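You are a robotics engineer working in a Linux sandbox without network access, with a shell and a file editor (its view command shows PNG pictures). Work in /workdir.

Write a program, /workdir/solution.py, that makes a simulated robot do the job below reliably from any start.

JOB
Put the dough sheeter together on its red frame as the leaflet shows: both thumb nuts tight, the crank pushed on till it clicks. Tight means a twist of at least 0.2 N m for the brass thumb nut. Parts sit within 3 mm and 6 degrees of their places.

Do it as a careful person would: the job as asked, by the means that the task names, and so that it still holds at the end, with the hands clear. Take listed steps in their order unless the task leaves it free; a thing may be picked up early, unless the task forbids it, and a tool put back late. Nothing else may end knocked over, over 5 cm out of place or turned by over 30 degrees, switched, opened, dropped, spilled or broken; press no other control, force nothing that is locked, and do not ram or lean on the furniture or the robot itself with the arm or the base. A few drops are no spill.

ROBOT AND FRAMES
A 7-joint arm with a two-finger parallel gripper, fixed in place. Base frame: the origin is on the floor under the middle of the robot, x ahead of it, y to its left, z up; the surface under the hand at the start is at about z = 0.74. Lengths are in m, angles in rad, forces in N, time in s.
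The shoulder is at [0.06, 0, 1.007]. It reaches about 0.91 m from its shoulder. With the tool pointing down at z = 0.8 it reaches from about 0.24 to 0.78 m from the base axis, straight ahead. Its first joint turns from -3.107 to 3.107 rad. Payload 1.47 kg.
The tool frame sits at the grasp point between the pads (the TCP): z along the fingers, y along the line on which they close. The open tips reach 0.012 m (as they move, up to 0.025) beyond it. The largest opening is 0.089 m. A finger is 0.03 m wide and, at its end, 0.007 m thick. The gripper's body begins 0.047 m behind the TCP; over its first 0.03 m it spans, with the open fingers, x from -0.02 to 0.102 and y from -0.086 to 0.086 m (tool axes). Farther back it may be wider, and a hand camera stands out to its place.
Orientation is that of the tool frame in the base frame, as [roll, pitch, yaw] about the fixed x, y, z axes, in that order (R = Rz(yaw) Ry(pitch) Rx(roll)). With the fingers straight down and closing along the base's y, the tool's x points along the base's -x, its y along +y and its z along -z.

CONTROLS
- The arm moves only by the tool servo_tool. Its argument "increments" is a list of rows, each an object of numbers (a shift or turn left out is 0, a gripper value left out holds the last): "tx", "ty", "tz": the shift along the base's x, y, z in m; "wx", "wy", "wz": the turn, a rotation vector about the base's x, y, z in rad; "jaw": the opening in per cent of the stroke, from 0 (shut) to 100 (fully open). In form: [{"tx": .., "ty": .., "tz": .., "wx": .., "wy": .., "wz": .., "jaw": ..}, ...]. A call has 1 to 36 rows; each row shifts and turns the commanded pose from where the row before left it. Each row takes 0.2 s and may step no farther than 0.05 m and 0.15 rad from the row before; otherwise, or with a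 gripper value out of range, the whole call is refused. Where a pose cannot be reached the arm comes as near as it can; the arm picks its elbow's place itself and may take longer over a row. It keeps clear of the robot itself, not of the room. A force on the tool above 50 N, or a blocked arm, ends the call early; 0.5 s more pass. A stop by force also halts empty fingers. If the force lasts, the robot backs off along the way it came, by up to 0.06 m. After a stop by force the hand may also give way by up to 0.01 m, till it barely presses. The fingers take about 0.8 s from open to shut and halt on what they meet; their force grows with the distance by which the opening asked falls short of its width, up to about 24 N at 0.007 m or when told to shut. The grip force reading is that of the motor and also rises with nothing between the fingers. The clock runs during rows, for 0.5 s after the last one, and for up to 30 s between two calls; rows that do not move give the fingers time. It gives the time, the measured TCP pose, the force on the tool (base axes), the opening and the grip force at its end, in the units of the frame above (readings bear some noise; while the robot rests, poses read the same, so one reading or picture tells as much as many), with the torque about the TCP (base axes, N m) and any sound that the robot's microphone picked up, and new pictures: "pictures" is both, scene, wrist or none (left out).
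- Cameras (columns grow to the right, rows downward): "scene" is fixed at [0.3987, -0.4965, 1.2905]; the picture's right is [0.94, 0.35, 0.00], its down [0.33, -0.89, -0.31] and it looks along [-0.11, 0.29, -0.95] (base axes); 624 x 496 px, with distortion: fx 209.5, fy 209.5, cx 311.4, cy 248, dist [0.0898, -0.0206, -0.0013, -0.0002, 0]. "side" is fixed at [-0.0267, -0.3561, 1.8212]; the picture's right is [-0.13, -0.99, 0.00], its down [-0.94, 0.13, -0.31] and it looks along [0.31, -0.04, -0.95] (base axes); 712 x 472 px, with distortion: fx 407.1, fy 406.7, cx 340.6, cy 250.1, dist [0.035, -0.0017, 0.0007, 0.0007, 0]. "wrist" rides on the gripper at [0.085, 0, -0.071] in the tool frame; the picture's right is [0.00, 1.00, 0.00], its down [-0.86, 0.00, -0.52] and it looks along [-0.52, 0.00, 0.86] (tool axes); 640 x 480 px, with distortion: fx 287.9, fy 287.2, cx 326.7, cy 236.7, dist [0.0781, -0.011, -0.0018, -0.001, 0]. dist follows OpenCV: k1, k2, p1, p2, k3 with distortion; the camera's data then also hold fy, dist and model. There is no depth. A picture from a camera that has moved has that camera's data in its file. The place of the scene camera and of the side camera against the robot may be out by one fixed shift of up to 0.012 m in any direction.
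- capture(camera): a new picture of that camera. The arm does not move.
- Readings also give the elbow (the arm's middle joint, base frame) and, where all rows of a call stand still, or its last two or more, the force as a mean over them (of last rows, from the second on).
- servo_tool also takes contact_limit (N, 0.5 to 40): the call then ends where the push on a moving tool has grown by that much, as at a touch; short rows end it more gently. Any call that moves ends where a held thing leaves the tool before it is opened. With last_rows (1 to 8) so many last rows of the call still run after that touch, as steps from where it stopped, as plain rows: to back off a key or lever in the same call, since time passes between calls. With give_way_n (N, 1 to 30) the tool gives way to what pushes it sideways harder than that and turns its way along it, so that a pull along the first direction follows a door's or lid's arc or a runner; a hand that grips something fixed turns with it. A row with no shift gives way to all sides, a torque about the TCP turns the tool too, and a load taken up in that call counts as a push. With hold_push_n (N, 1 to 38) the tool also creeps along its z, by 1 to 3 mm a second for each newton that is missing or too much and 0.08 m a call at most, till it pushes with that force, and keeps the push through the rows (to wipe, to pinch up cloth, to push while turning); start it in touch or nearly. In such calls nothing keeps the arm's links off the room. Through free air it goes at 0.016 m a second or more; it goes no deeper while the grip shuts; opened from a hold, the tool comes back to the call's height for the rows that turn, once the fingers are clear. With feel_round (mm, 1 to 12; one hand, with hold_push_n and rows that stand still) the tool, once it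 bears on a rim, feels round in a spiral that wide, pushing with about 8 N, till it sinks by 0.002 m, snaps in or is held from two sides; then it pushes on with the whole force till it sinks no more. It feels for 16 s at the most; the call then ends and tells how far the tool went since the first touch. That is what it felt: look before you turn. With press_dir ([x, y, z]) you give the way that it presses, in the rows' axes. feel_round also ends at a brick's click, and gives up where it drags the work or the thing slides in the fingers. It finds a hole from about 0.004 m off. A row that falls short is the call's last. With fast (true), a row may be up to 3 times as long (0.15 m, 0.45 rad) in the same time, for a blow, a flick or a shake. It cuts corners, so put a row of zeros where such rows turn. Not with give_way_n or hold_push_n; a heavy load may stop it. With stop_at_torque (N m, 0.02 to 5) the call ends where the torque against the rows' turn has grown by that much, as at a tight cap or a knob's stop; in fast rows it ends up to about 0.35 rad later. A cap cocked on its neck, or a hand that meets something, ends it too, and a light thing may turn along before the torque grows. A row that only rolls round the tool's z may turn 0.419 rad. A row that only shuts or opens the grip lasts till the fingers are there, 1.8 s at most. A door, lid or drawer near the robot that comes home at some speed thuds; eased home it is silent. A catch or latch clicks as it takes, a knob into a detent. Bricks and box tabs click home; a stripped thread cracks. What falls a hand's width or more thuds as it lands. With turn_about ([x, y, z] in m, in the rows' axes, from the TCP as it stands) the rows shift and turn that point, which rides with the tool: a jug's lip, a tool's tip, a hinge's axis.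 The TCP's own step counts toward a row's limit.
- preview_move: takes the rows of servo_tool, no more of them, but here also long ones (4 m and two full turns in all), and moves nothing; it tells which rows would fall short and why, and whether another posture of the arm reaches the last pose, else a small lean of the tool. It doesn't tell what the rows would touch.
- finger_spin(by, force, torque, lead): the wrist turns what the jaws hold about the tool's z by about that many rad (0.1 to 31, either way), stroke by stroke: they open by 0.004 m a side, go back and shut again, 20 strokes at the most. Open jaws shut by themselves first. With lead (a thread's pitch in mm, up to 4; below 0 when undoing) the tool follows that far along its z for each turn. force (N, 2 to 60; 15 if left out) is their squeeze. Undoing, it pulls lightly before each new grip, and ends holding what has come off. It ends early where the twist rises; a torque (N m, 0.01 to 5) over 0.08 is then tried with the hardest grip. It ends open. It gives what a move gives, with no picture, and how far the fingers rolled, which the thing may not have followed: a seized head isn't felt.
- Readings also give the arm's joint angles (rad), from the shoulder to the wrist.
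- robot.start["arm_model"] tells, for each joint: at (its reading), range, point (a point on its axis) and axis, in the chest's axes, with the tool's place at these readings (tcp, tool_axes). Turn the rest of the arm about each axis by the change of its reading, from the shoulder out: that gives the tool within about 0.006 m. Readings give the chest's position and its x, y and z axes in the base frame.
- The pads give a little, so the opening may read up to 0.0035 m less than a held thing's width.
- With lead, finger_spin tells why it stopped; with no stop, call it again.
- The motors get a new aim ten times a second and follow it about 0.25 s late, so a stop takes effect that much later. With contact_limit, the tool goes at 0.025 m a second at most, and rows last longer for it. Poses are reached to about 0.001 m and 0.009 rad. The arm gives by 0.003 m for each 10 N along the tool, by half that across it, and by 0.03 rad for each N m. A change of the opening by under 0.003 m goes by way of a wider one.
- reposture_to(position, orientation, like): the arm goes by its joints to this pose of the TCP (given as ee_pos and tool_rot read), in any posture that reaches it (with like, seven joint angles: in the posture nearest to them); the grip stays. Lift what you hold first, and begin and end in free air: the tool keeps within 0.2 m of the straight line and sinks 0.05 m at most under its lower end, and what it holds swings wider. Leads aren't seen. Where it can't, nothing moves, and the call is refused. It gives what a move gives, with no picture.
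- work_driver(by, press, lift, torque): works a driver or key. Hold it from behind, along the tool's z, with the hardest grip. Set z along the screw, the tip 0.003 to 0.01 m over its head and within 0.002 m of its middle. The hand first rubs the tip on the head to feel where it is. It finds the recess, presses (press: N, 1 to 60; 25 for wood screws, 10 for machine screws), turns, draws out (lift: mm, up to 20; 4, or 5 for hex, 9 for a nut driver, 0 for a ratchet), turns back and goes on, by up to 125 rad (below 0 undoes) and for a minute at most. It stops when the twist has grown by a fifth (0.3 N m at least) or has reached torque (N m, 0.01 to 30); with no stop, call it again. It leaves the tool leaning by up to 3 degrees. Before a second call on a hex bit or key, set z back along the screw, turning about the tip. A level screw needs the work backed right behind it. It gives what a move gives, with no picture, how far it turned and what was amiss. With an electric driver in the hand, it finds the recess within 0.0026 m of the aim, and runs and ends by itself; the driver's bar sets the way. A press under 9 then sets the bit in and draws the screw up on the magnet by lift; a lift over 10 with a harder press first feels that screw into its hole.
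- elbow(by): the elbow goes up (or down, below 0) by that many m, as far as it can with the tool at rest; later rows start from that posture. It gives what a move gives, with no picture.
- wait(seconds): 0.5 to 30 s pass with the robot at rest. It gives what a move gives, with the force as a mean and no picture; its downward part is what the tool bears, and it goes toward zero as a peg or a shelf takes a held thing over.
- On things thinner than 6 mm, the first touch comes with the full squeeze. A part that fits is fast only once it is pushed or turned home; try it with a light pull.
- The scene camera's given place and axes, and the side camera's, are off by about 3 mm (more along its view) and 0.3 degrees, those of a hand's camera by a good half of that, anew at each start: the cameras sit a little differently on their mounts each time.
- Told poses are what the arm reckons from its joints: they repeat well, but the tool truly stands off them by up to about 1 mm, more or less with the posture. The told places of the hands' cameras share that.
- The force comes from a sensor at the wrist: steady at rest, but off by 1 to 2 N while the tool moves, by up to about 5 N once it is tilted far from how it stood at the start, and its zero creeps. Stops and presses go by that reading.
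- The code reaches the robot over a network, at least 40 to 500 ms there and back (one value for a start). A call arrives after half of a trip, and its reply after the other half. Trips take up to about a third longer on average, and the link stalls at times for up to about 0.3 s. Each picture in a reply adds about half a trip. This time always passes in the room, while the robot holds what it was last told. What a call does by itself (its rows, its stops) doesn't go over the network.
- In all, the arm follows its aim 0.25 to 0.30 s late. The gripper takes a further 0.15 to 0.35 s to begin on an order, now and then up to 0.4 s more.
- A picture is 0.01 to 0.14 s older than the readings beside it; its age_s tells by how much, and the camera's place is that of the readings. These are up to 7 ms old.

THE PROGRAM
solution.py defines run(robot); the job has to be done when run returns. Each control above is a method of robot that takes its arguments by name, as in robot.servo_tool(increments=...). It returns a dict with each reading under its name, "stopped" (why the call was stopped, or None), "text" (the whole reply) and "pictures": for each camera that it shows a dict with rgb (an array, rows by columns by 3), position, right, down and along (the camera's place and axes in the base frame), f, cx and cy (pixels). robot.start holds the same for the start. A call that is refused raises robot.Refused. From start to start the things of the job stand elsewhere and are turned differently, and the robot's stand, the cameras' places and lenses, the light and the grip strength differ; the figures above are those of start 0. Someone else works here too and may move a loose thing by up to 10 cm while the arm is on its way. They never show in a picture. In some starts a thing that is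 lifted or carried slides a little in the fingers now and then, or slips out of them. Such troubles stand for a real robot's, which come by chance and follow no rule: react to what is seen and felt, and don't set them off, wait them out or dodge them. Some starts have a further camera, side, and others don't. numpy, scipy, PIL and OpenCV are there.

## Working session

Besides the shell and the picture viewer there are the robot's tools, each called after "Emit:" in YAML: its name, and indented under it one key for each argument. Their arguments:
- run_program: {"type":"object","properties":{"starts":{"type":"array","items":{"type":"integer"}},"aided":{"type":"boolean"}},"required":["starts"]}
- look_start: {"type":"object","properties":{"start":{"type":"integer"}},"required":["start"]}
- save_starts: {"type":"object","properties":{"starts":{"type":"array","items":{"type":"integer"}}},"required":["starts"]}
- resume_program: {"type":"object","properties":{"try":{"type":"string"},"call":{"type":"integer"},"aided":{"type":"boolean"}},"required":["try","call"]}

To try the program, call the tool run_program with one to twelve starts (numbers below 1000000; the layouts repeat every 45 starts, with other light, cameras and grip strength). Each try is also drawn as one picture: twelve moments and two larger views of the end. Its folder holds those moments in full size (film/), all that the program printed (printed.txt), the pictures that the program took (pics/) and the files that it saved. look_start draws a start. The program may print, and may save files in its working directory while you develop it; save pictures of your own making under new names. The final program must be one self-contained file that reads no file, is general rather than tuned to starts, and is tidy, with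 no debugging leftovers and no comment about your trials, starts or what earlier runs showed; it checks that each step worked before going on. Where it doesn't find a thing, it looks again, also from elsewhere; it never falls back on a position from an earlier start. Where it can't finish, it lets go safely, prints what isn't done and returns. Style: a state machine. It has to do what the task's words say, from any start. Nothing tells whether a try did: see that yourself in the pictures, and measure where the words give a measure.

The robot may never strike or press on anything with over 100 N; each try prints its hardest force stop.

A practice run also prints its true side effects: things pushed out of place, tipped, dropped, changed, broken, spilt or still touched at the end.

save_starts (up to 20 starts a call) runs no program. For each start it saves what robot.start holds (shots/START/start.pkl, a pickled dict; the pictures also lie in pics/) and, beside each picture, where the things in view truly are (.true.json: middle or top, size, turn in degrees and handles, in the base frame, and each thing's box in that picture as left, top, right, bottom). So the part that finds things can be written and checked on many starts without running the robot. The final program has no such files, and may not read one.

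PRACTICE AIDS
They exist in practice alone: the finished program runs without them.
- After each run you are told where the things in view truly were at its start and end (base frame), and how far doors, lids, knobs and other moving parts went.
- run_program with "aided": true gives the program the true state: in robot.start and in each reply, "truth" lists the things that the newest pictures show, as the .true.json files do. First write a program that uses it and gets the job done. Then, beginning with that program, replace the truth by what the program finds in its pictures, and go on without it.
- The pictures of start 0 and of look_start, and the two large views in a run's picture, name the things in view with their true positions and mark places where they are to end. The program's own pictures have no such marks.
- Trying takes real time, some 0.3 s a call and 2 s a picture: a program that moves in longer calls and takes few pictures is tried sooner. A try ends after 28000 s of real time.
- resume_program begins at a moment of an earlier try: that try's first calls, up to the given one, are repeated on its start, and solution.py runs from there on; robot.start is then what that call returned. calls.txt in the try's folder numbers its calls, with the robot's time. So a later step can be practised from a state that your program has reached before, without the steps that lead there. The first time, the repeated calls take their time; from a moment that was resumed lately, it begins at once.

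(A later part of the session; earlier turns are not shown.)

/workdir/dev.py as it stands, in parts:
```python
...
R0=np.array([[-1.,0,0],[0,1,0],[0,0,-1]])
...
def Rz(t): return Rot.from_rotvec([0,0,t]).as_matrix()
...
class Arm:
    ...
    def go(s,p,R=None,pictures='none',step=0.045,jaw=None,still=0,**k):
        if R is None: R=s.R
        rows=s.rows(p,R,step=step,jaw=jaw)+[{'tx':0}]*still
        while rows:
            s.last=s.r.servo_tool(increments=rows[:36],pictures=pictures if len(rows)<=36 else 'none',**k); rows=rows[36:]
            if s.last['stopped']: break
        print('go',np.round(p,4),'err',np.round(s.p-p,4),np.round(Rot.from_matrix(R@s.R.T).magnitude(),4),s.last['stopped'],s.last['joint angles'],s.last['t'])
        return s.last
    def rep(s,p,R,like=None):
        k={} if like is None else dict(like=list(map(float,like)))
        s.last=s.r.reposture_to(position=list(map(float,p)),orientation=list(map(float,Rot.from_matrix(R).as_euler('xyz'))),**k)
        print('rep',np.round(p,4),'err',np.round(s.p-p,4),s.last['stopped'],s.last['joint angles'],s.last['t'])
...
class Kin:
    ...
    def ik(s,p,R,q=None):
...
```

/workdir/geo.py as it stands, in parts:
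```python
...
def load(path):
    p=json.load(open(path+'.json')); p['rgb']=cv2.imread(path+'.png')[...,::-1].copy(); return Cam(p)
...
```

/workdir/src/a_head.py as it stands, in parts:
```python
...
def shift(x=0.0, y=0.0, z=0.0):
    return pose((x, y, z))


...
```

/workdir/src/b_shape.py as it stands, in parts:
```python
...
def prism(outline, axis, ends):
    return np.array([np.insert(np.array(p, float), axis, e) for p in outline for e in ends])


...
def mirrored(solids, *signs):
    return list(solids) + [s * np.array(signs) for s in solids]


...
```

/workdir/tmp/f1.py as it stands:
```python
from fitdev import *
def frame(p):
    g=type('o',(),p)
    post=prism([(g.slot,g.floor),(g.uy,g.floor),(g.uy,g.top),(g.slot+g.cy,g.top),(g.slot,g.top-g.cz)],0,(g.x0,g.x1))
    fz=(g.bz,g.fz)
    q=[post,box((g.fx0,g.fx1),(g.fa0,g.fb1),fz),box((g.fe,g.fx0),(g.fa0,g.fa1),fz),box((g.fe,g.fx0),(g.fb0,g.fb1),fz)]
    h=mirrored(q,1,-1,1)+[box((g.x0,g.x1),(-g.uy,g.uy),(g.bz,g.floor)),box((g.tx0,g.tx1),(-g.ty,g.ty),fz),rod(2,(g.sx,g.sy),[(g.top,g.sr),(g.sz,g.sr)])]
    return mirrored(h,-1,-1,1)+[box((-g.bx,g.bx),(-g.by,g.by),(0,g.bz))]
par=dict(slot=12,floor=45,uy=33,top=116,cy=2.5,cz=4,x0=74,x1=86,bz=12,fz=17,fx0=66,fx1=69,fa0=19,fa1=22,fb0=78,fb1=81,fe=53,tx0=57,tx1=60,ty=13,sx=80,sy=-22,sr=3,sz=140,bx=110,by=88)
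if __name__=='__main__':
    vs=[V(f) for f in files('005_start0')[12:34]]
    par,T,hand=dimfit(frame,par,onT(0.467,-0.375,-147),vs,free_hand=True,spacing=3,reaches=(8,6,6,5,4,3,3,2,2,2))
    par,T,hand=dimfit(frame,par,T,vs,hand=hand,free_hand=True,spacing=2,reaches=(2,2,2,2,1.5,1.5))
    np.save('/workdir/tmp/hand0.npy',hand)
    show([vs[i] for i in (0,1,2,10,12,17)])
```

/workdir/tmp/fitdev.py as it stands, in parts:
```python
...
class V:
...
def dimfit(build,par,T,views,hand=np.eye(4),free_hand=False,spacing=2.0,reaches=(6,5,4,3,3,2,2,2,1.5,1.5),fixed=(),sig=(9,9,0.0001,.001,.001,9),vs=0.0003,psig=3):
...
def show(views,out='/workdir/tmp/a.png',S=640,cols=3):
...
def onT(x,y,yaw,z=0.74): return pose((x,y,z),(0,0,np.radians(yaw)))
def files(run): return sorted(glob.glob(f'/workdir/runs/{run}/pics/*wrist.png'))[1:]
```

View /workdir/tmp/a.png

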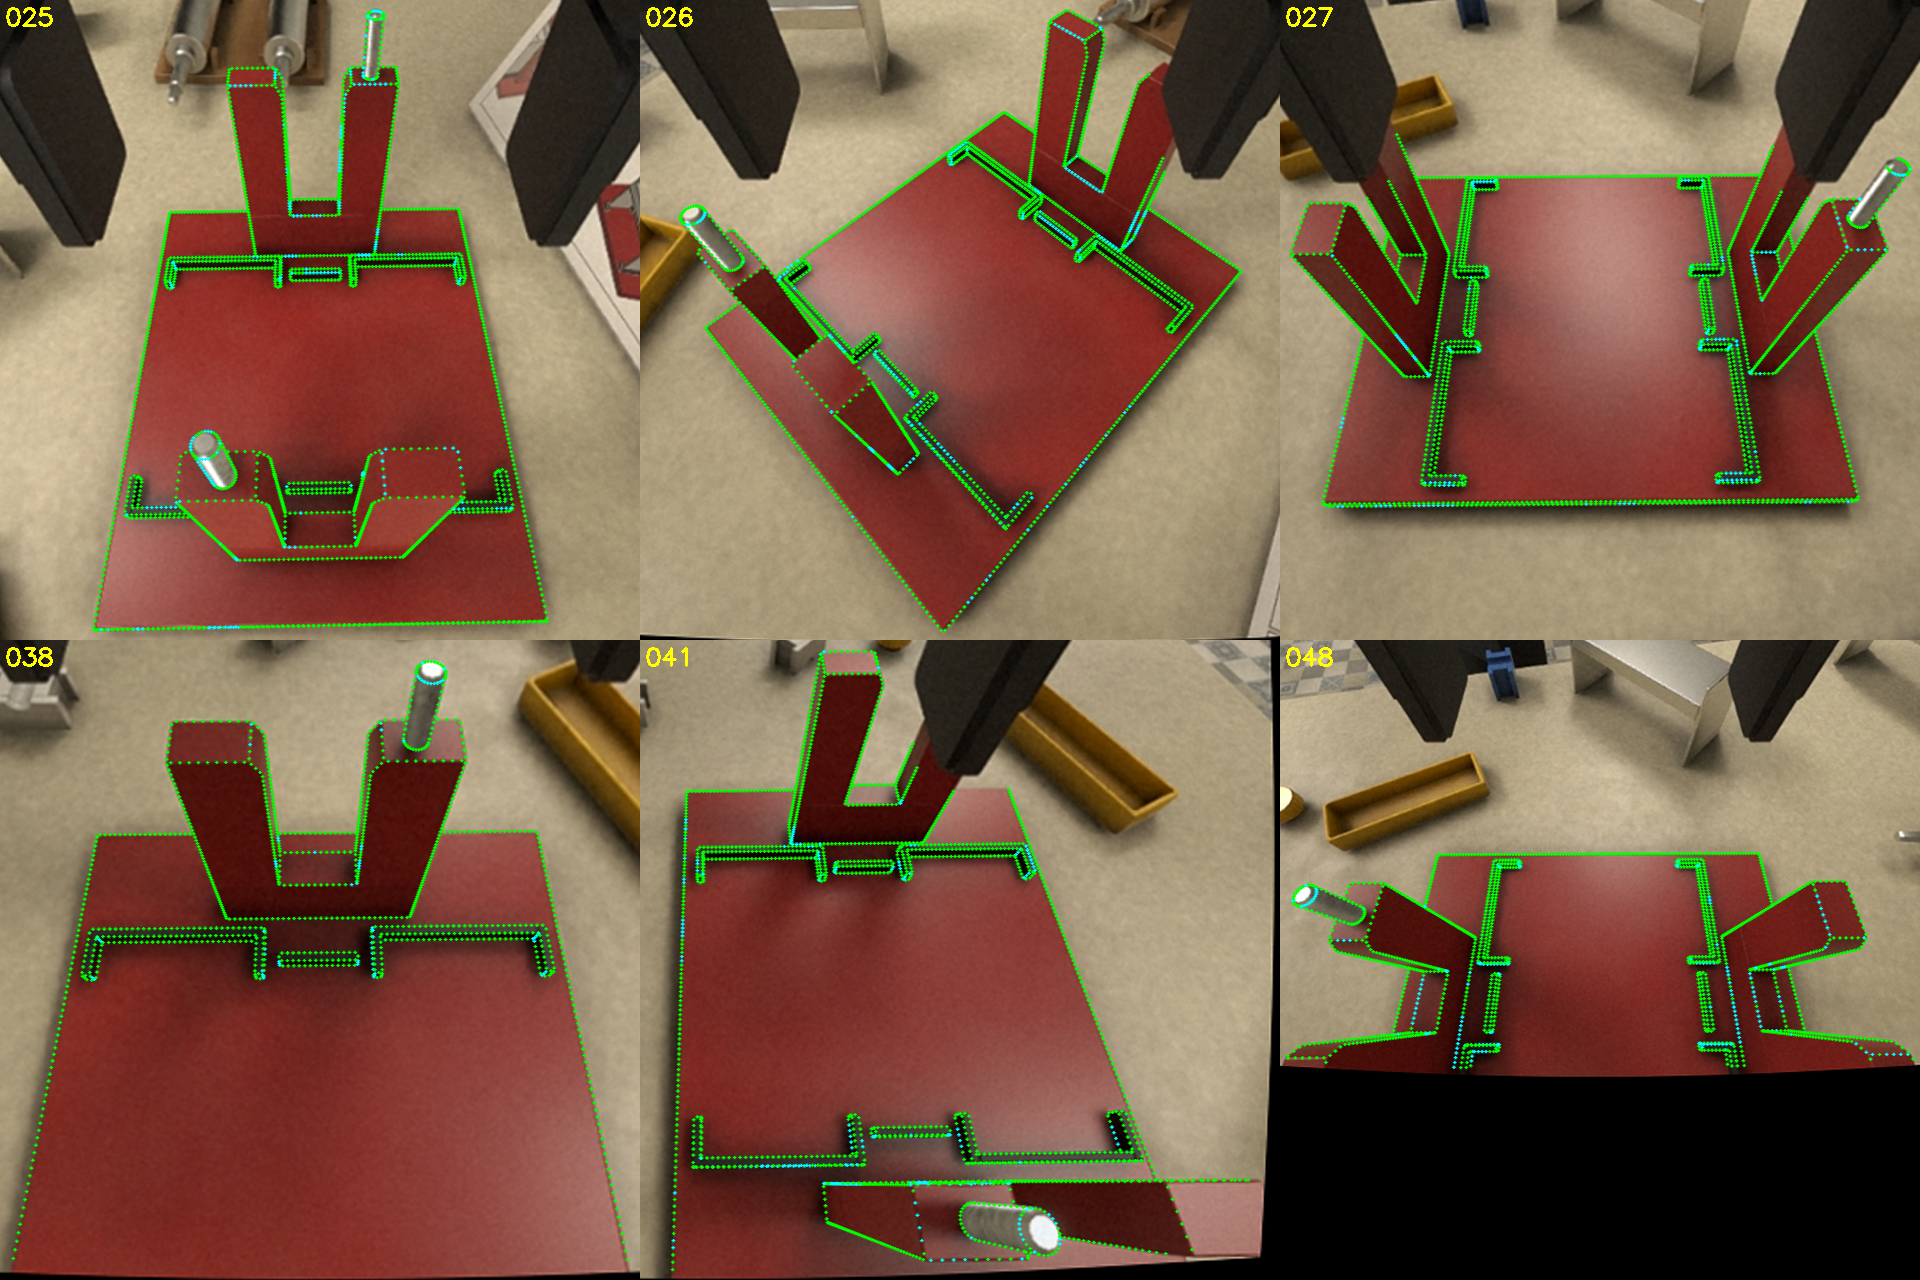

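```bash
cd /workdir; cat > tmp/f2.py <<'E'
from fitdev import *
from f1 import frame
par=dict(slot=12.6,floor=44,uy=33.8,top=116,cy=2.5,cz=5,x0=74,x1=85.8,bz=12,fz=18.7,fx0=65.7,fx1=68.4,fa0=19.3,fa1=21.8,fb0=78.2,fb1=80.8,fe=52.2,tx0=56.6,tx1=59.2,ty=13.7,sx=80,sy=-23,sr=3,sz=139,bx=109.5,by=87.6)
vs=[V(f) for f in files('005_start0')[12:34]]
par,T,hand=dimfit(frame,par,onT(0.468,-0.374,-146.5),vs,free_hand=True,spacing=2,reaches=(4,3,2,2,2,2,1.5,1.5),fixed=['top'])
np.save('/workdir/tmp/hand0.npy',hand)
E
python3 tmp/f2.py
cat > tmp/f3.py <<'E'
from fitdev import *
def block(up,down):
  def f(p):
    g=type('o',(),p); out=[]
    ys=g.r*np.sin(np.linspace(0,np.pi/2,6)); dz=g.r*np.cos(np.linspace(0,np.pi/2,6))
    top=g.h-dz*up; bot=dz*down
    for i in range(5): out.append(prism([(ys[i],bot[i]),(ys[i+1],bot[i+1]),(ys[i+1],top[i+1]),(ys[i],top[i])],0,(-g.x,g.x)))
    out.append(box((-g.x,g.x),(g.r,g.cy),(0,g.h)))
    out+=mirrored([box((g.gx,g.x),(g.cy,g.y),(0,g.h))],-1,1,1)
    return mirrored(out,1,-1,1)
  return f
def tray(p):
    g=type('o',(),p)
    def wall(a,b):
        return np.array(a+b,float)
    lw=np.array([(s*x,y,z) for s in (-1,1) for x,y,z in [(g.x,g.y,g.h),(g.x-g.t,g.y-g.t,g.h),(g.xb,g.yb,0),(g.xb-g.t,g.yb-g.t,0)]])
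    sw=np.array([(x,s*y,z) for s in (-1,1) for x,y,z in [(g.x,g.y,g.h),(g.x-g.t,g.y-g.t,g.h),(g.xb,g.yb,0),(g.xb-g.t,g.yb-g.t,0)]])
    return mirrored([lw,sw],-1,-1,1)+[box((-g.xb+1,g.xb-1),(-g.yb+1,g.yb-1),(0,g.f))]
def nut(p):
    g=type('o',(),p)
    return [rod(2,(0,0),[(g.z0,g.r),(g.h,g.r)]),rod(2,(0,0),[(0,g.r0),(g.z0,g.r0)]),rod(2,(0,0),[(g.h,g.rh),(g.h+0.3,g.rh)])]
def crank(p):
    g=type('o',(),p)
    return [rod(2,(0,0),[(0,g.r0),(g.z0,g.r0)]),rod(2,(g.L,0),[(0,g.r1),(g.z0,g.r1)]),box((g.x0,g.x1),(-g.y,g.y),(g.z0,g.z1)),rod(2,(g.L,0),[(g.z1,g.ra),(g.za,g.rb),(g.zb,g.rc),(g.h,g.rd)])]
def table(p):
    g=type('o',(),p)
    return mirrored([box((g.x0,g.x1),(-g.y,g.y),(0,g.h))],-1,1,1)+[box((-g.x0,g.x0),(-g.yd,g.yd),(g.z0,g.z1))]
if __name__=='__main__':
    hand=np.load('/workdir/tmp/hand0.npy'); fs=files('004_start0'); L=lambda a:[V(f) for f in fs[a:a+6]]; sel=[]
    b=dict(x=10.5,y=17,cy=12,gx=6.5,h=20,r=5.7)
    vs=L(0); dimfit(block(1,0),b,onT(0.026,-0.66,41),vs,hand,spacing=1); sel+=vs[2:3]
    vs=L(6); dimfit(block(0,1),b,onT(0.048,-0.552,-166),vs,hand,spacing=1); sel+=vs[2:3]
    vs=L(12); dimfit(block(1,1),dict(b,h=31.5),onT(-0.017,-0.471,35),vs,hand,spacing=1); sel+=vs[2:3]
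    vs=L(30); dimfit(tray,dict(x=55.5,y=17.5,xb=54,yb=16,h=18,t=2.5,f=2),onT(0.275,-0.341,60),vs,hand,spacing=2); sel+=vs[2:3]
    vs=L(24); dimfit(nut,dict(r=13,h=17,z0=4,r0=7,rh=3.5),onT(0.23,-0.469,0),vs,hand,spacing=2,sig=(9,9,1e-4,.001,.001,1e-4)); sel+=vs[2:3]
    vs=L(18); 
    for yaw in (-21,159):
        T=onT(0.128,-0.631,yaw)@shift(-0.02)
        dimfit(crank,dict(r0=11,r1=10,L=42,z0=18,z1=25,x0=-10,x1=51,y=10,ra=7,za=30,rb=8.5,zb=57,rc=9,h=62,rd=6),T,vs,hand,spacing=1.5)
        if yaw==-21: import copy; sel+=[copy.copy(v) for v in vs[1:3]]
    vs=[V(f) for f in files('005_start0')[:6]]; dimfit(table,dict(x0=63,x1=65,y=27,h=82,yd=27,z0=55,z1=67),onT(0.572,0.006,-25),vs,hand); sel+=vs[0:2]
    show(sel,S=500)
E
python3 tmp/f3.py
```

```text
slot=12.62(0.02) floor=43.66(0.10) uy=33.85(0.04) cy=2.56(0.03) cz=5.19(0.18) x0=74.23(0.07) x1=85.94(0.09) bz=11.65(0.12) fz=18.32(0.11) fx0=65.78(0.07) fx1=68.56(0.07) fa0=19.30(0.04) fa1=21.86(0.04) fb0=78.33(0.08) fb1=80.98(0.09) fe=52.30(0.06) tx0=56.70(0.06) tx1=59.41(0.07) ty=13.75(0.07) sx=80.22(0.08) sy=-23.04(0.03) sr=2.95(0.01) sz=138.78(0.06) bx=109.63(0.11) by=87.70(0.09)
pose [ 0.468  -0.3739  0.74  ] [-1.0000e-01  7.0000e-02 -1.4649e+02] med res 0.22 hand mm [-0.5  -0.24  0.32  1.64 -1.02  1.93]
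view rms mm/mrad [0.18 0.16 0.18 0.41 0.28 0.31]
x=10.61(0.03) y=16.94(0.03) cy=11.98(0.04) gx=6.68(0.03) h=19.56(0.09) r=5.53(0.02)
pose [ 0.0268 -0.6597  0.74  ] [-4.000e-02 -3.000e-02  4.099e+01] med res 0.16 hand mm [-0.5  -0.24  0.32  1.64 -1.02  1.93]
view rms mm/mrad [0.08 0.12 0.14 0.03 0.1  0.03]
x=10.58(0.02) y=16.93(0.03) cy=11.98(0.04) gx=6.64(0.03) h=19.54(0.10) r=5.24(0.08)
pose [ 0.0485 -0.5514  0.74  ] [ 9.0000e-02 -2.0000e-02 -1.6641e+02] med res 0.15 hand mm [-0.5  -0.24  0.32  1.64 -1.02  1.93]
view rms mm/mrad [0.09 0.13 0.07 0.09 0.07 0.07]
x=10.46(0.02) y=16.89(0.03) cy=11.89(0.04) gx=6.69(0.03) h=31.37(0.09) r=5.53(0.02)
pose [-0.0154 -0.4706  0.74  ] [-3.00e-02 -1.00e-02  3.51e+01] med res 0.15 hand mm [-0.5  -0.24  0.32  1.64 -1.02  1.93]
view rms mm/mrad [0.11 0.12 0.09 0.06 0.07 0.05]
x=55.05(0.08) y=17.03(0.03) xb=53.58(0.11) yb=17.00(0.09) h=17.86(0.18) t=2.11(0.03) f=2.00(3.00)
pose [ 0.2756 -0.3405  0.74  ] [-6.000e-02 -3.000e-02  5.966e+01] med res 0.38 hand mm [-0.5  -0.24  0.32  1.64 -1.02  1.93]
view rms mm/mrad [0.12 0.23 0.28 0.13 0.08 0.12]
r=12.84(0.04) h=15.83(0.25) z0=5.89(0.33) r0=7.00(3.00) rh=3.44(0.03)
pose [ 0.2313 -0.4686  0.74  ] [-0. -0. -0.] med res 0.21 hand mm [-0.5  -0.24  0.32  1.64 -1.02  1.93]
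view rms mm/mrad [0.08 0.06 0.07 0.03 0.03 0.  ]
r0=10.72(0.07) r1=9.99(0.10) L=40.29(0.11) z0=16.34(0.21) z1=25.44(0.19) x0=-9.57(0.11) x1=50.33(0.13) y=9.30(0.03) ra=6.52(0.16) za=29.93(0.36) rb=8.75(0.08) zb=57.50(0.27) rc=9.07(0.06) h=61.88(0.17) rd=6.06(0.04)
pose [ 0.1105 -0.6224  0.74  ] [-2.000e-02 -0.000e+00 -2.136e+01] med res 0.28 hand mm [-0.5  -0.24  0.32  1.64 -1.02  1.93]
view rms mm/mrad [0.16 0.07 0.13 0.06 0.13 0.04]
r0=10.26(0.07) r1=9.92(0.11) L=41.63(0.16) z0=17.57(0.25) z1=24.60(0.23) x0=-9.11(0.15) x1=50.88(0.15) y=9.30(0.04) ra=8.09(0.18) za=29.03(1.53) rb=8.67(0.12) zb=58.41(0.33) rc=8.74(0.11) h=61.02(0.30) rd=6.18(0.12)
pose [ 0.1481 -0.6379  0.74  ] [-3.0000e-02 -1.0000e-02  1.5844e+02] med res 0.56 hand mm [-0.5  -0.24  0.32  1.64 -1.02  1.93]
view rms mm/mrad [0.22 0.22 0.07 0.13 0.14 0.07]
x0=62.27(0.08) x1=64.31(0.08) y=26.81(0.06) h=82.43(0.17) yd=26.41(0.04) z0=50.58(0.24) z1=65.38(0.19)
pose [0.5724 0.0069 0.74  ] [-4.000e-02 -1.000e-02 -2.524e+01] med res 0.35 hand mm [-0.5  -0.24  0.32  1.64 -1.02  1.93]
view rms mm/mrad [0.31 0.2  0.24 0.3  0.17 0.13]
```

View /workdir/tmp/a.png

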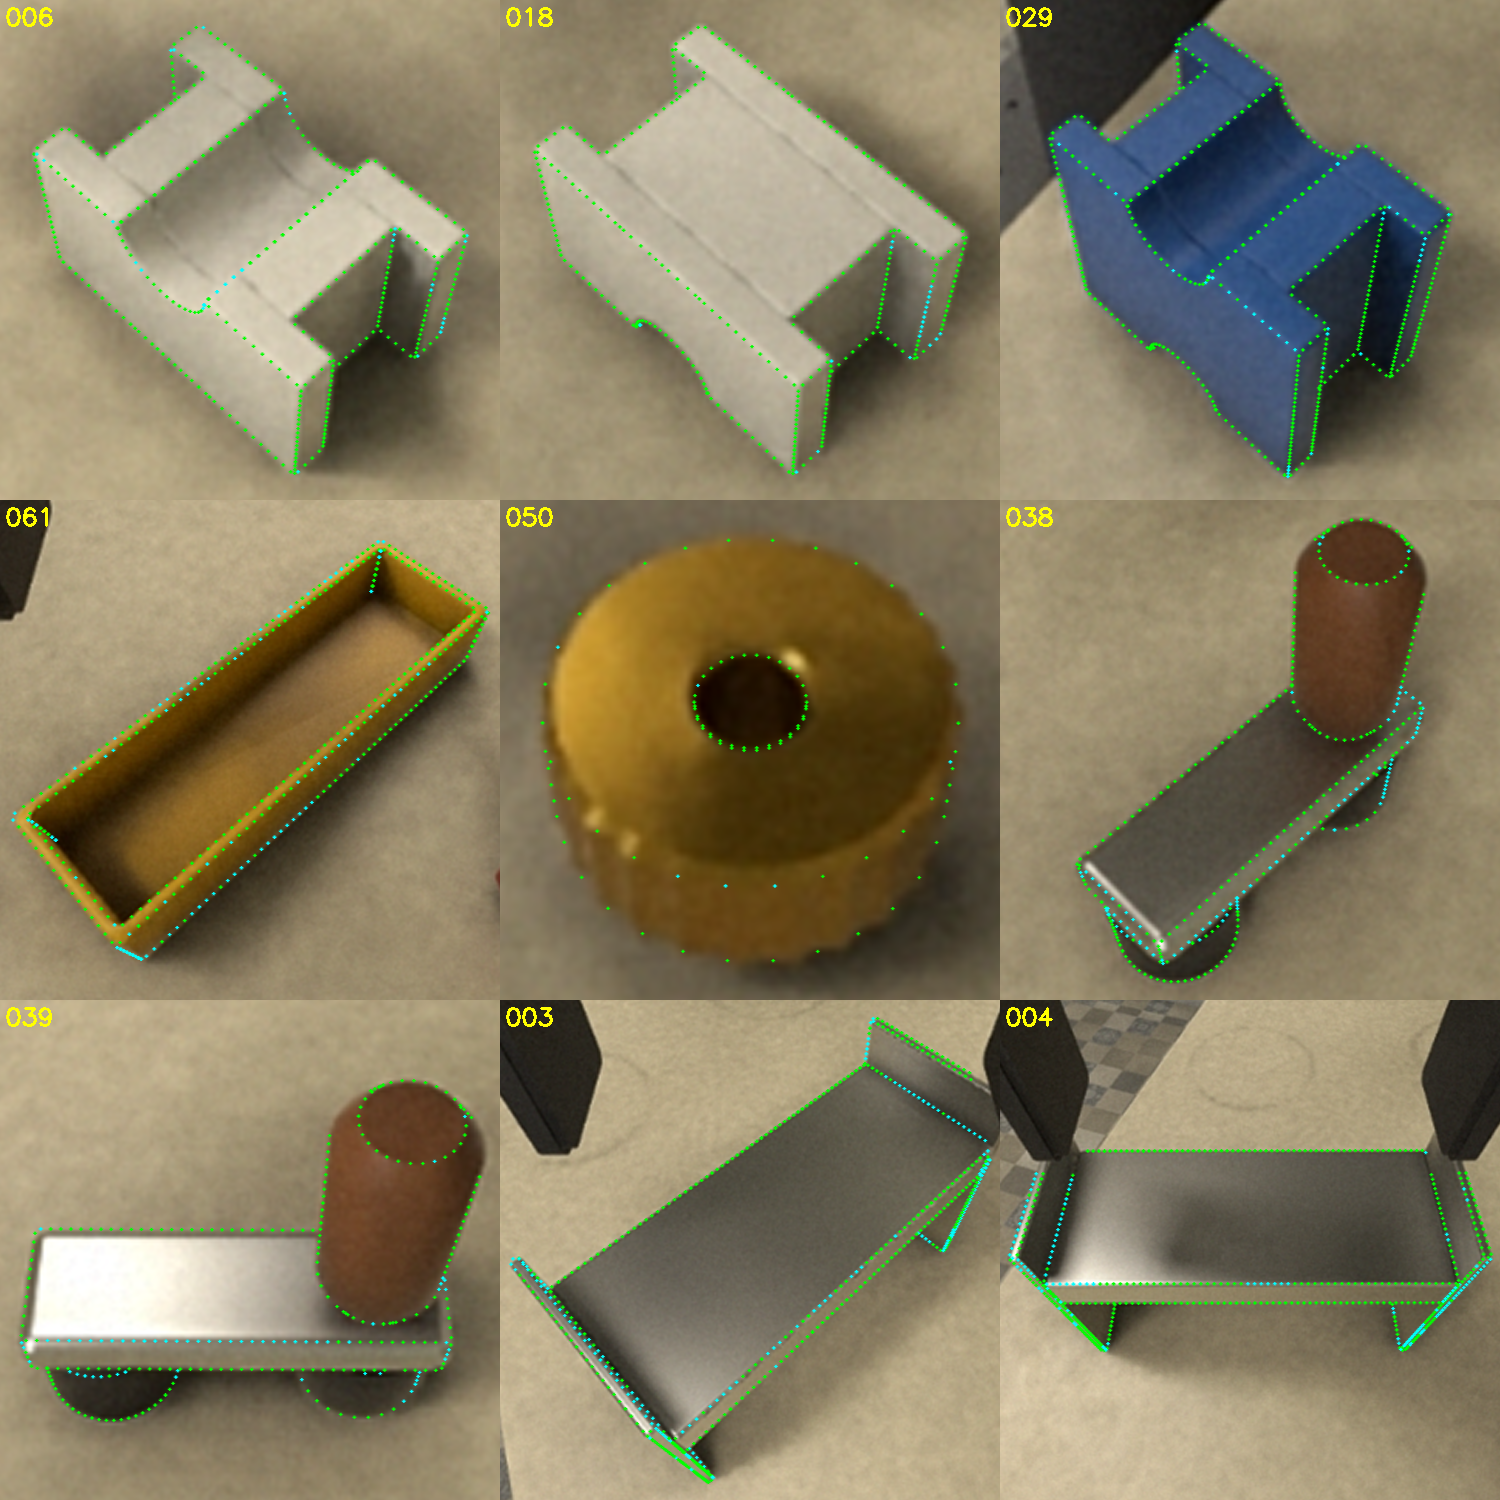

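```bash
cd /workdir; cat > tmp/f4.py <<'E'
from fitdev import *
def roller(long):
  def f(p):
    g=type('o',(),p); c=(0,g.z)
    o=[rod(0,c,[(-g.b,g.r),(g.b,g.r)]),rod(0,c,[(-g.c,g.rc),(g.c,g.rc)]),rod(0,c,[(-g.e,g.rs),(g.e2 if long else g.e,g.rs)])]
    if long: o.append(rod(0,c,[(g.e2,g.rh),(g.e3,g.rh)]))
    return o
  return f
def rest(p):
    g=type('o',(),p)
    o=[box((-g.x,g.x),(-g.y,g.y),(0,g.h))]
    ch=[box((g.x0,g.x1),(g.d+s*g.y0,g.d+s*g.y1),(g.h,g.z1)) for s in (-1,1)]
    rl=[rod(0,(s*g.d,g.z),[(-g.b,15),(g.b,15)]) for s in (-1,1)]
    return o+mirrored(mirrored(ch,-1,1,1),1,-1,1)+rl
def bridge(p):
    g=type('o',(),p)
    return [box((-g.x,g.x),(-g.y,g.y),(0,g.t)),box((-g.hx,g.hx),(-g.hy,g.hy),(g.t,g.h))]+mirrored([rod(2,(g.sx,g.sy),[(g.t,g.r),(g.t+0.25,g.r)])],-1,-1,1)
if __name__=='__main__':
    hand=np.load('/workdir/tmp/hand0.npy'); fs=files('005_start0'); L=lambda a:[V(f) for f in fs[a:a+6]]; sel=[]
    b=dict(z=23,r=15,b=60,c=68,rc=8,e=94,rs=5)
    vs=L(6); dimfit(roller(0),b,onT(0.718,-0.188,-149),vs,hand); sel+=[vs[3]]
    vs=L(6); dimfit(roller(1),dict(b,e2=100,e3=116,rh=4),onT(0.671,-0.132,-149)@shift(-0.011),vs,hand); sel+=[vs[0],vs[2]]
    vs=L(6); dimfit(rest,dict(x=57,y=58,h=6,x0=42,x1=52,d=35,y0=11,y1=17,z1=14,z=23,b=60),onT(0.699,-0.157,-149),vs,hand,reaches=(10,8,6,5,4,3,3,2,2)); sel+=[vs[1],vs[3]]
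    vs=L(34); dimfit(bridge,dict(x=94,y=32,t=8,hx=30,hy=8,h=30,sx=80,sy=-23,r=4),onT(0.242,-0.724,-122),vs,hand,reaches=(10,8,6,5,4,3,3,2,2)); sel+=[vs[5]]
    show(sel,S=560)
E
python3 tmp/f4.py
python3 - <<'E'
import json,glob,numpy as np,collections
R=collections.defaultdict(list)
for s in range(20):
    try: t={(x['name'],tuple(x['centre'])):x for c in ['scene','side','wrist'] for x in json.load(open(f'/workdir/shots/{s}/pics/000_{c}.true.json'))['things']}
    except: continue
    for x in t.values(): R[x['name']].append(round(float(np.hypot(x['centre'][0]-0.06,x['centre'][1])),3))
    P=np.array([x['centre'][:2] for x in t.values()]); az=np.degrees(np.arctan2(P[:,1],P[:,0]-0.06)); 
    D=np.linalg.norm(P[:,None]-P[None],axis=2)+np.eye(16); print(s,az.min().round(),az.max().round(),D.min().round(3),end=' | ')
print()
for k,v in R.items(): print(k,sorted(v)[:3],sorted(v)[-8:])
E
```

```text
z=22.51(0.28) r=15.05(0.03) b=59.43(0.10) c=67.20(0.12) rc=8.07(0.08) e=93.52(0.17) rs=4.98(0.04)
pose [ 0.7182 -0.1868  0.74  ] [-2.0000e-02 -0.0000e+00 -1.4894e+02] med res 0.19 hand mm [-0.5  -0.24  0.32  1.64 -1.02  1.93]
view rms mm/mrad [0.17 0.12 0.14 0.09 0.15 0.08]
z=22.50(0.28) r=15.07(0.03) b=59.47(0.10) c=67.33(0.13) rc=8.02(0.08) e=93.59(0.19) rs=4.93(0.04) e2=99.61(0.18) e3=115.35(0.26) rh=3.68(0.09)
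pose [ 0.6809 -0.125   0.74  ] [-3.0000e-02 -1.0000e-02 -1.4897e+02] med res 0.18 hand mm [-0.5  -0.24  0.32  1.64 -1.02  1.93]
view rms mm/mrad [0.28 0.14 0.21 0.09 0.21 0.22]
x=59.34(0.07) y=57.41(0.08) h=8.17(0.23) x0=43.98(0.15) x1=53.00(0.14) d=36.01(0.03) y0=11.87(0.50) y1=16.28(0.06) z1=14.37(0.32) z=22.85(0.18) b=59.39(0.06)
pose [ 0.6997 -0.1558  0.74  ] [-1.0000e-01  1.0000e-02 -1.4894e+02] med res 0.28 hand mm [-0.5  -0.24  0.32  1.64 -1.02  1.93]
view rms mm/mrad [0.12 0.15 0.18 0.27 0.15 0.14]
x=96.29(0.14) y=33.31(0.06) t=2.43(0.24) hx=34.93(0.07) hy=8.04(0.04) h=25.16(0.22) sx=81.89(0.12) sy=-23.40(0.07) r=3.71(0.04)
pose [ 0.244  -0.723   0.7401] [ 1.7000e-01  8.0000e-02 -1.2212e+02] med res 0.28 hand mm [-0.5  -0.24  0.32  1.64 -1.02  1.93]
view rms mm/mrad [0.47 0.32 0.51 0.49 0.51 0.37]
0 -99.0 1.0 0.069 | 1 -58.0 42.0 0.072 | 2 -63.0 45.0 0.059 | 3 -46.0 54.0 0.045 | 6 -49.0 50.0 0.073 | 7 -58.0 48.0 0.056 | 8 -35.0 55.0 0.056 | 9 -52.0 50.0 0.059 | 10 -44.0 41.0 0.052 | 11 -36.0 42.0 0.052 | 12 -52.0 42.0 0.062 | 13 -48.0 40.0 0.058 | 14 -61.0 38.0 0.064 | 15 -64.0 40.0 0.072 | 16 -55.0 43.0 0.073 | 17 -99.0 12.0 0.05 | 18 -53.0 47.0 0.07 | 19 -52.0 51.0 0.056 | 
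sheeter frame [0.428, 0.435, 0.479] [0.529, 0.529, 0.532, 0.55, 0.553, 0.56, 0.594, 0.614]
crumb tray [0.328, 0.334, 0.341] [0.403, 0.439, 0.442, 0.447, 0.447, 0.456, 0.524, 0.596]
long drive roller [0.513, 0.516, 0.537] [0.618, 0.622, 0.625, 0.626, 0.626, 0.644, 0.682, 0.745]
short roller [0.566, 0.584, 0.611] [0.68, 0.684, 0.688, 0.688, 0.699, 0.707, 0.737, 0.789]
white bearing block [0.243, 0.287, 0.316] [0.669, 0.673, 0.678, 0.702, 0.713, 0.728, 0.757, 0.771]
blue gap block [0.264, 0.272, 0.275] [0.574, 0.586, 0.586, 0.596, 0.618, 0.649, 0.655, 0.744]
feed table [0.291, 0.296, 0.328] [0.553, 0.558, 0.57, 0.59, 0.617, 0.627, 0.631, 0.8]
top bridge [0.517, 0.575, 0.577] [0.684, 0.687, 0.693, 0.707, 0.713, 0.73, 0.747, 0.79]
brass thumb nut [0.292, 0.334, 0.361] [0.617, 0.64, 0.678, 0.681, 0.751, 0.752, 0.803, 0.816]
crank [0.312, 0.32, 0.352] [0.544, 0.56, 0.572, 0.617, 0.635, 0.697, 0.715, 0.758]
```

View /workdir/tmp/a.png

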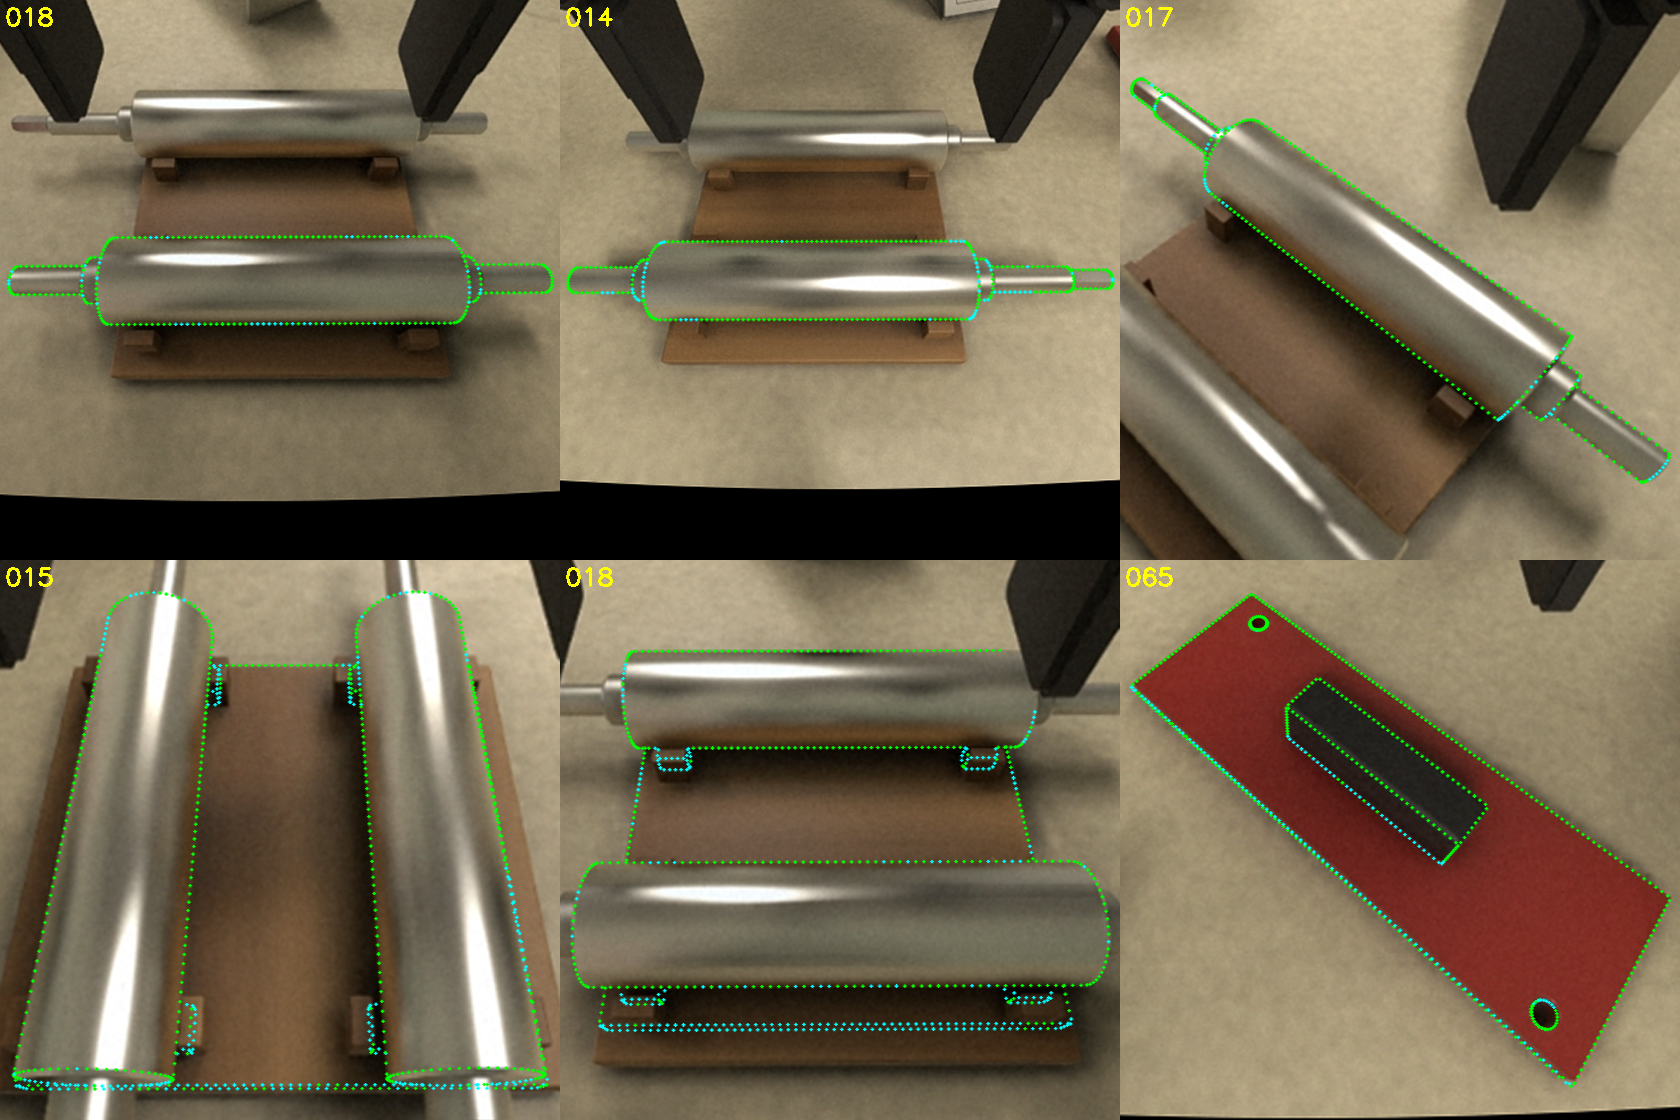

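```bash
cd /workdir; cat > solution.py <<'E'
import sys; sys.path.insert(0,'/workdir')
from dev import *
import time
def run(robot):
    A=Arm(robot); K=Kin(robot.start)
    R=Rz(np.pi+0.5)@R0; p=np.array([0.50,0.13,0.90]); t0=time.time()
    A.go([0.5,0.13,1.0]); A.rep(p,R,K.ik(p,R)[0]); 
    def S(rows,**k):
        A.last=robot.servo_tool(increments=rows,**k); r=A.last
        print(np.round((A.p-p)*1000,1),np.round(Rot.from_matrix(A.R@R.T).as_rotvec()*1000,0),r['joint angles'],r['wrist_force'],r['gripper_width'],r['finger_force'],r['stopped'],r['t']); return r
    print('still'); 
    for i in range(2): S([{'tx':0}])
    print('x steps')
    for i in range(8): S([{'tx':0.0003}])
    for i in range(6): S([{'tx':-0.0003}])
    print('y steps')
    for i in range(6): S([{'ty':0.0003}])
    print('z steps')
    for i in range(8): S([{'tz':-0.005}])
    print('closed loop')
    for i in range(6):
        e=p-A.p; w=Rot.from_matrix(R@A.R.T).as_rotvec()
        S([dict(zip(['tx','ty','tz','wx','wy','wz'],map(float,np.r_[e,w])))])
    print('jaw',time.time()-t0)
    for j in (100,70,50,30,10,0):
        S([{'jaw':j}],pictures='wrist')
        S([{'tz':-0.04}]*3)
        r=S([{'tz':-0.005}]*10,contact_limit=3); print(r['text'].split('ee_pos')[0][-300:] if j==100 else '')
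        S([{'tx':0}]*3,pictures='both' if j in(70,30) else 'none')
        A.go(p,R)
    print(time.time()-t0)
    print(robot.preview_move(increments=[{'tx':0.4}]))
E
```

```text
(no output)
```

Emit:
run_program:
  starts: [0]

```text
start 0: the program ran to its end; ended at 79 s after 69 calls; force stops 0; side effects: none; picture: runs/006_start0/film.png
truly, at the start (base frame, m): sheeter frame middle [0.467, -0.375, 0.81], turned -147.0 degrees; crumb tray middle [0.275, -0.341, 0.749], turned 60.0 degrees; long drive roller middle [0.671, -0.132, 0.763], turned -59.0 degrees; short roller middle [0.718, -0.188, 0.763], turned -59.0 degrees; white bearing block middle [0.388, -0.583, 0.75], turned 32.0 degrees; white bearing block middle [0.279, -0.518, 0.75], turned -100.0 degrees; blue gap block middle [0.247, -0.202, 0.756], turned 46.0 degrees; feed table middle [0.374, -0.157, 0.781], turned 170.0 degrees; white bearing block middle [0.026, -0.66, 0.75], turned 41.0 degrees; white bearing block middle [0.048, -0.552, 0.75], turned -166.0 degrees; blue gap block middle [-0.017, -0.471, 0.756], turned 35.0 degrees; feed table middle [0.572, 0.006, 0.781], turned -25.0 degrees; top bridge middle [0.242, -0.724, 0.755], turned -122.0 degrees; brass thumb nut middle [0.23, -0.469, 0.748], turned -41.0 degrees; brass thumb nut middle [0.2, -0.398, 0.748], turned -47.0 degrees; crank middle [0.128, -0.631, 0.771], turned -21.0 degrees
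truly, at the end (base frame, m): sheeter frame middle [0.467, -0.375, 0.81], turned -147.0 degrees; crumb tray middle [0.275, -0.341, 0.749], turned 60.0 degrees; long drive roller middle [0.671, -0.132, 0.763], turned -59.0 degrees; short roller middle [0.718, -0.188, 0.763], turned -59.0 degrees; white bearing block middle [0.388, -0.583, 0.75], turned 32.0 degrees; white bearing block middle [0.279, -0.518, 0.75], turned -100.0 degrees; blue gap block middle [0.247, -0.202, 0.756], turned 46.0 degrees; feed table middle [0.374, -0.157, 0.781], turned 170.0 degrees; white bearing block middle [0.026, -0.66, 0.75], turned 41.0 degrees; white bearing block middle [0.048, -0.552, 0.75], turned -166.0 degrees; blue gap block middle [-0.017, -0.471, 0.756], turned 35.0 degrees; feed table middle [0.572, 0.006, 0.781], turned -25.0 degrees; top bridge middle [0.242, -0.724, 0.755], turned -122.0 degrees; brass thumb nut middle [0.23, -0.469, 0.748], turned -41.0 degrees; brass thumb nut middle [0.2, -0.398, 0.748], turned -47.0 degrees; crank middle [0.128, -0.631, 0.771], turned -21.0 degrees
2] 0.0448 0.1 None 54.6
go [0.5  0.13 0.9 ] err [-0.0009  0.     -0.0002] 0.0054 None [0.016, 0.045, 0.272, 2.194, -0.01, 0.906, -0.201] 56.0
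[-0.5 -0.1  0. ] [ 3.  2. -4.] [0.016, 0.047, 0.272, 2.192, -0.01, 0.906, -0.201] [0.1, -0.2, 0.2] 0.027 0.1 None 57.2
[  -0.2    0.4 -120.1] [ 2.  3. -4.] [0.042, 0.295, 0.241, 2.283, -0.12, 0.578, -0.12] [0.5, 0.0, 0.8] 0.027 0.1 None 58.5
[  -0.3   -0.3 -143.1] [ 2.  3. -4.] [0.054, 0.353, 0.222, 2.286, -0.148, 0.517, -0.101] [-0.5, -0.5, 1.0] 0.027 0.0 stopped in row 7: the force on the tool changed by as much as was asked; the commanded pose now lies on the row's line, as far along as the tool got 60.4

[  -0.3   -0.2 -143.1] [ 3.  2. -4.] [0.054, 0.353, 0.223, 2.286, -0.148, 0.517, -0.103] [0.1, -0.3, 0.3] 0.027 0.0 None 61.6
go [0.5  0.13 0.9 ] err [-0.0003  0.     -0.0002] 0.0051 None [0.017, 0.049, 0.272, 2.19, -0.014, 0.908, -0.206] 63.1
[0.6 0.  0.4] [0. 3. 3.] [0.017, 0.049, 0.271, 2.189, -0.014, 0.909, -0.206] [0.2, -0.3, 0.4] 0.008 0.1 None 64.5
[ 5.000e-01  1.000e-01 -1.189e+02] [2. 4. 3.] [0.044, 0.293, 0.239, 2.281, -0.122, 0.581, -0.129] [0.2, 0.3, -0.1] 0.008 0.1 None 65.8
[  -0.2    0.3 -169.5] [0. 3. 3.] [0.073, 0.426, 0.197, 2.279, -0.182, 0.452, -0.084] [0.0, -0.1, 0.5] 0.008 0.1 None 68.4

[ 3.000e-01  1.000e-01 -1.695e+02] [0. 3. 3.] [0.073, 0.428, 0.197, 2.278, -0.182, 0.452, -0.086] [0.0, -0.4, 0.2] 0.008 0.0 None 69.6
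go [0.5  0.13 0.9 ] err [-0.0004 -0.0001  0.0004] 0.005 None [0.017, 0.044, 0.272, 2.196, -0.014, 0.902, -0.197] 71.1
[-0.1  0.  -0.2] [ 1. -2. -4.] [0.019, 0.045, 0.271, 2.196, -0.014, 0.901, -0.195] [0.7, 0.0, 0.3] 0.0 20.1 None 72.3
[ 1.000e-01 -1.000e-01 -1.197e+02] [ 1. -2. -4.] [0.044, 0.293, 0.239, 2.286, -0.126, 0.572, -0.117] [0.5, -0.1, 0.0] 0.0 19.0 None 73.5
[-1.000e-01 -1.000e-01 -1.703e+02] [ 1. -2. -4.] [0.075, 0.426, 0.195, 2.283, -0.187, 0.443, -0.072] [-0.2, -0.4, 0.4] 0.0 19.2 None 76.1

[  -0.2    0.  -170.1] [ 1. -2. -4.] [0.075, 0.426, 0.195, 2.285, -0.187, 0.443, -0.072] [0.0, -0.5, 0.2] 0.0 19.2 None 77.3
go [0.5  0.13 0.9 ] err [-0.0009 -0.0003 -0.001 ] 0.0052 None [0.017, 0.042, 0.272, 2.201, -0.016, 0.895, -0.204] 78.7
69.59295010566711
{'stopped': None, 'text': 'would fall short: row 1 (row 1: the arm is stretched; short by 0.142 m and 0.0 rad; no clear posture reaches the last pose from here)', 'would fall short': 'row 1 (row 1: the arm is stretched; short by 0.142 m and 0.0 rad; no clear posture reaches the last pose from here)', 'pictures': {}}
```

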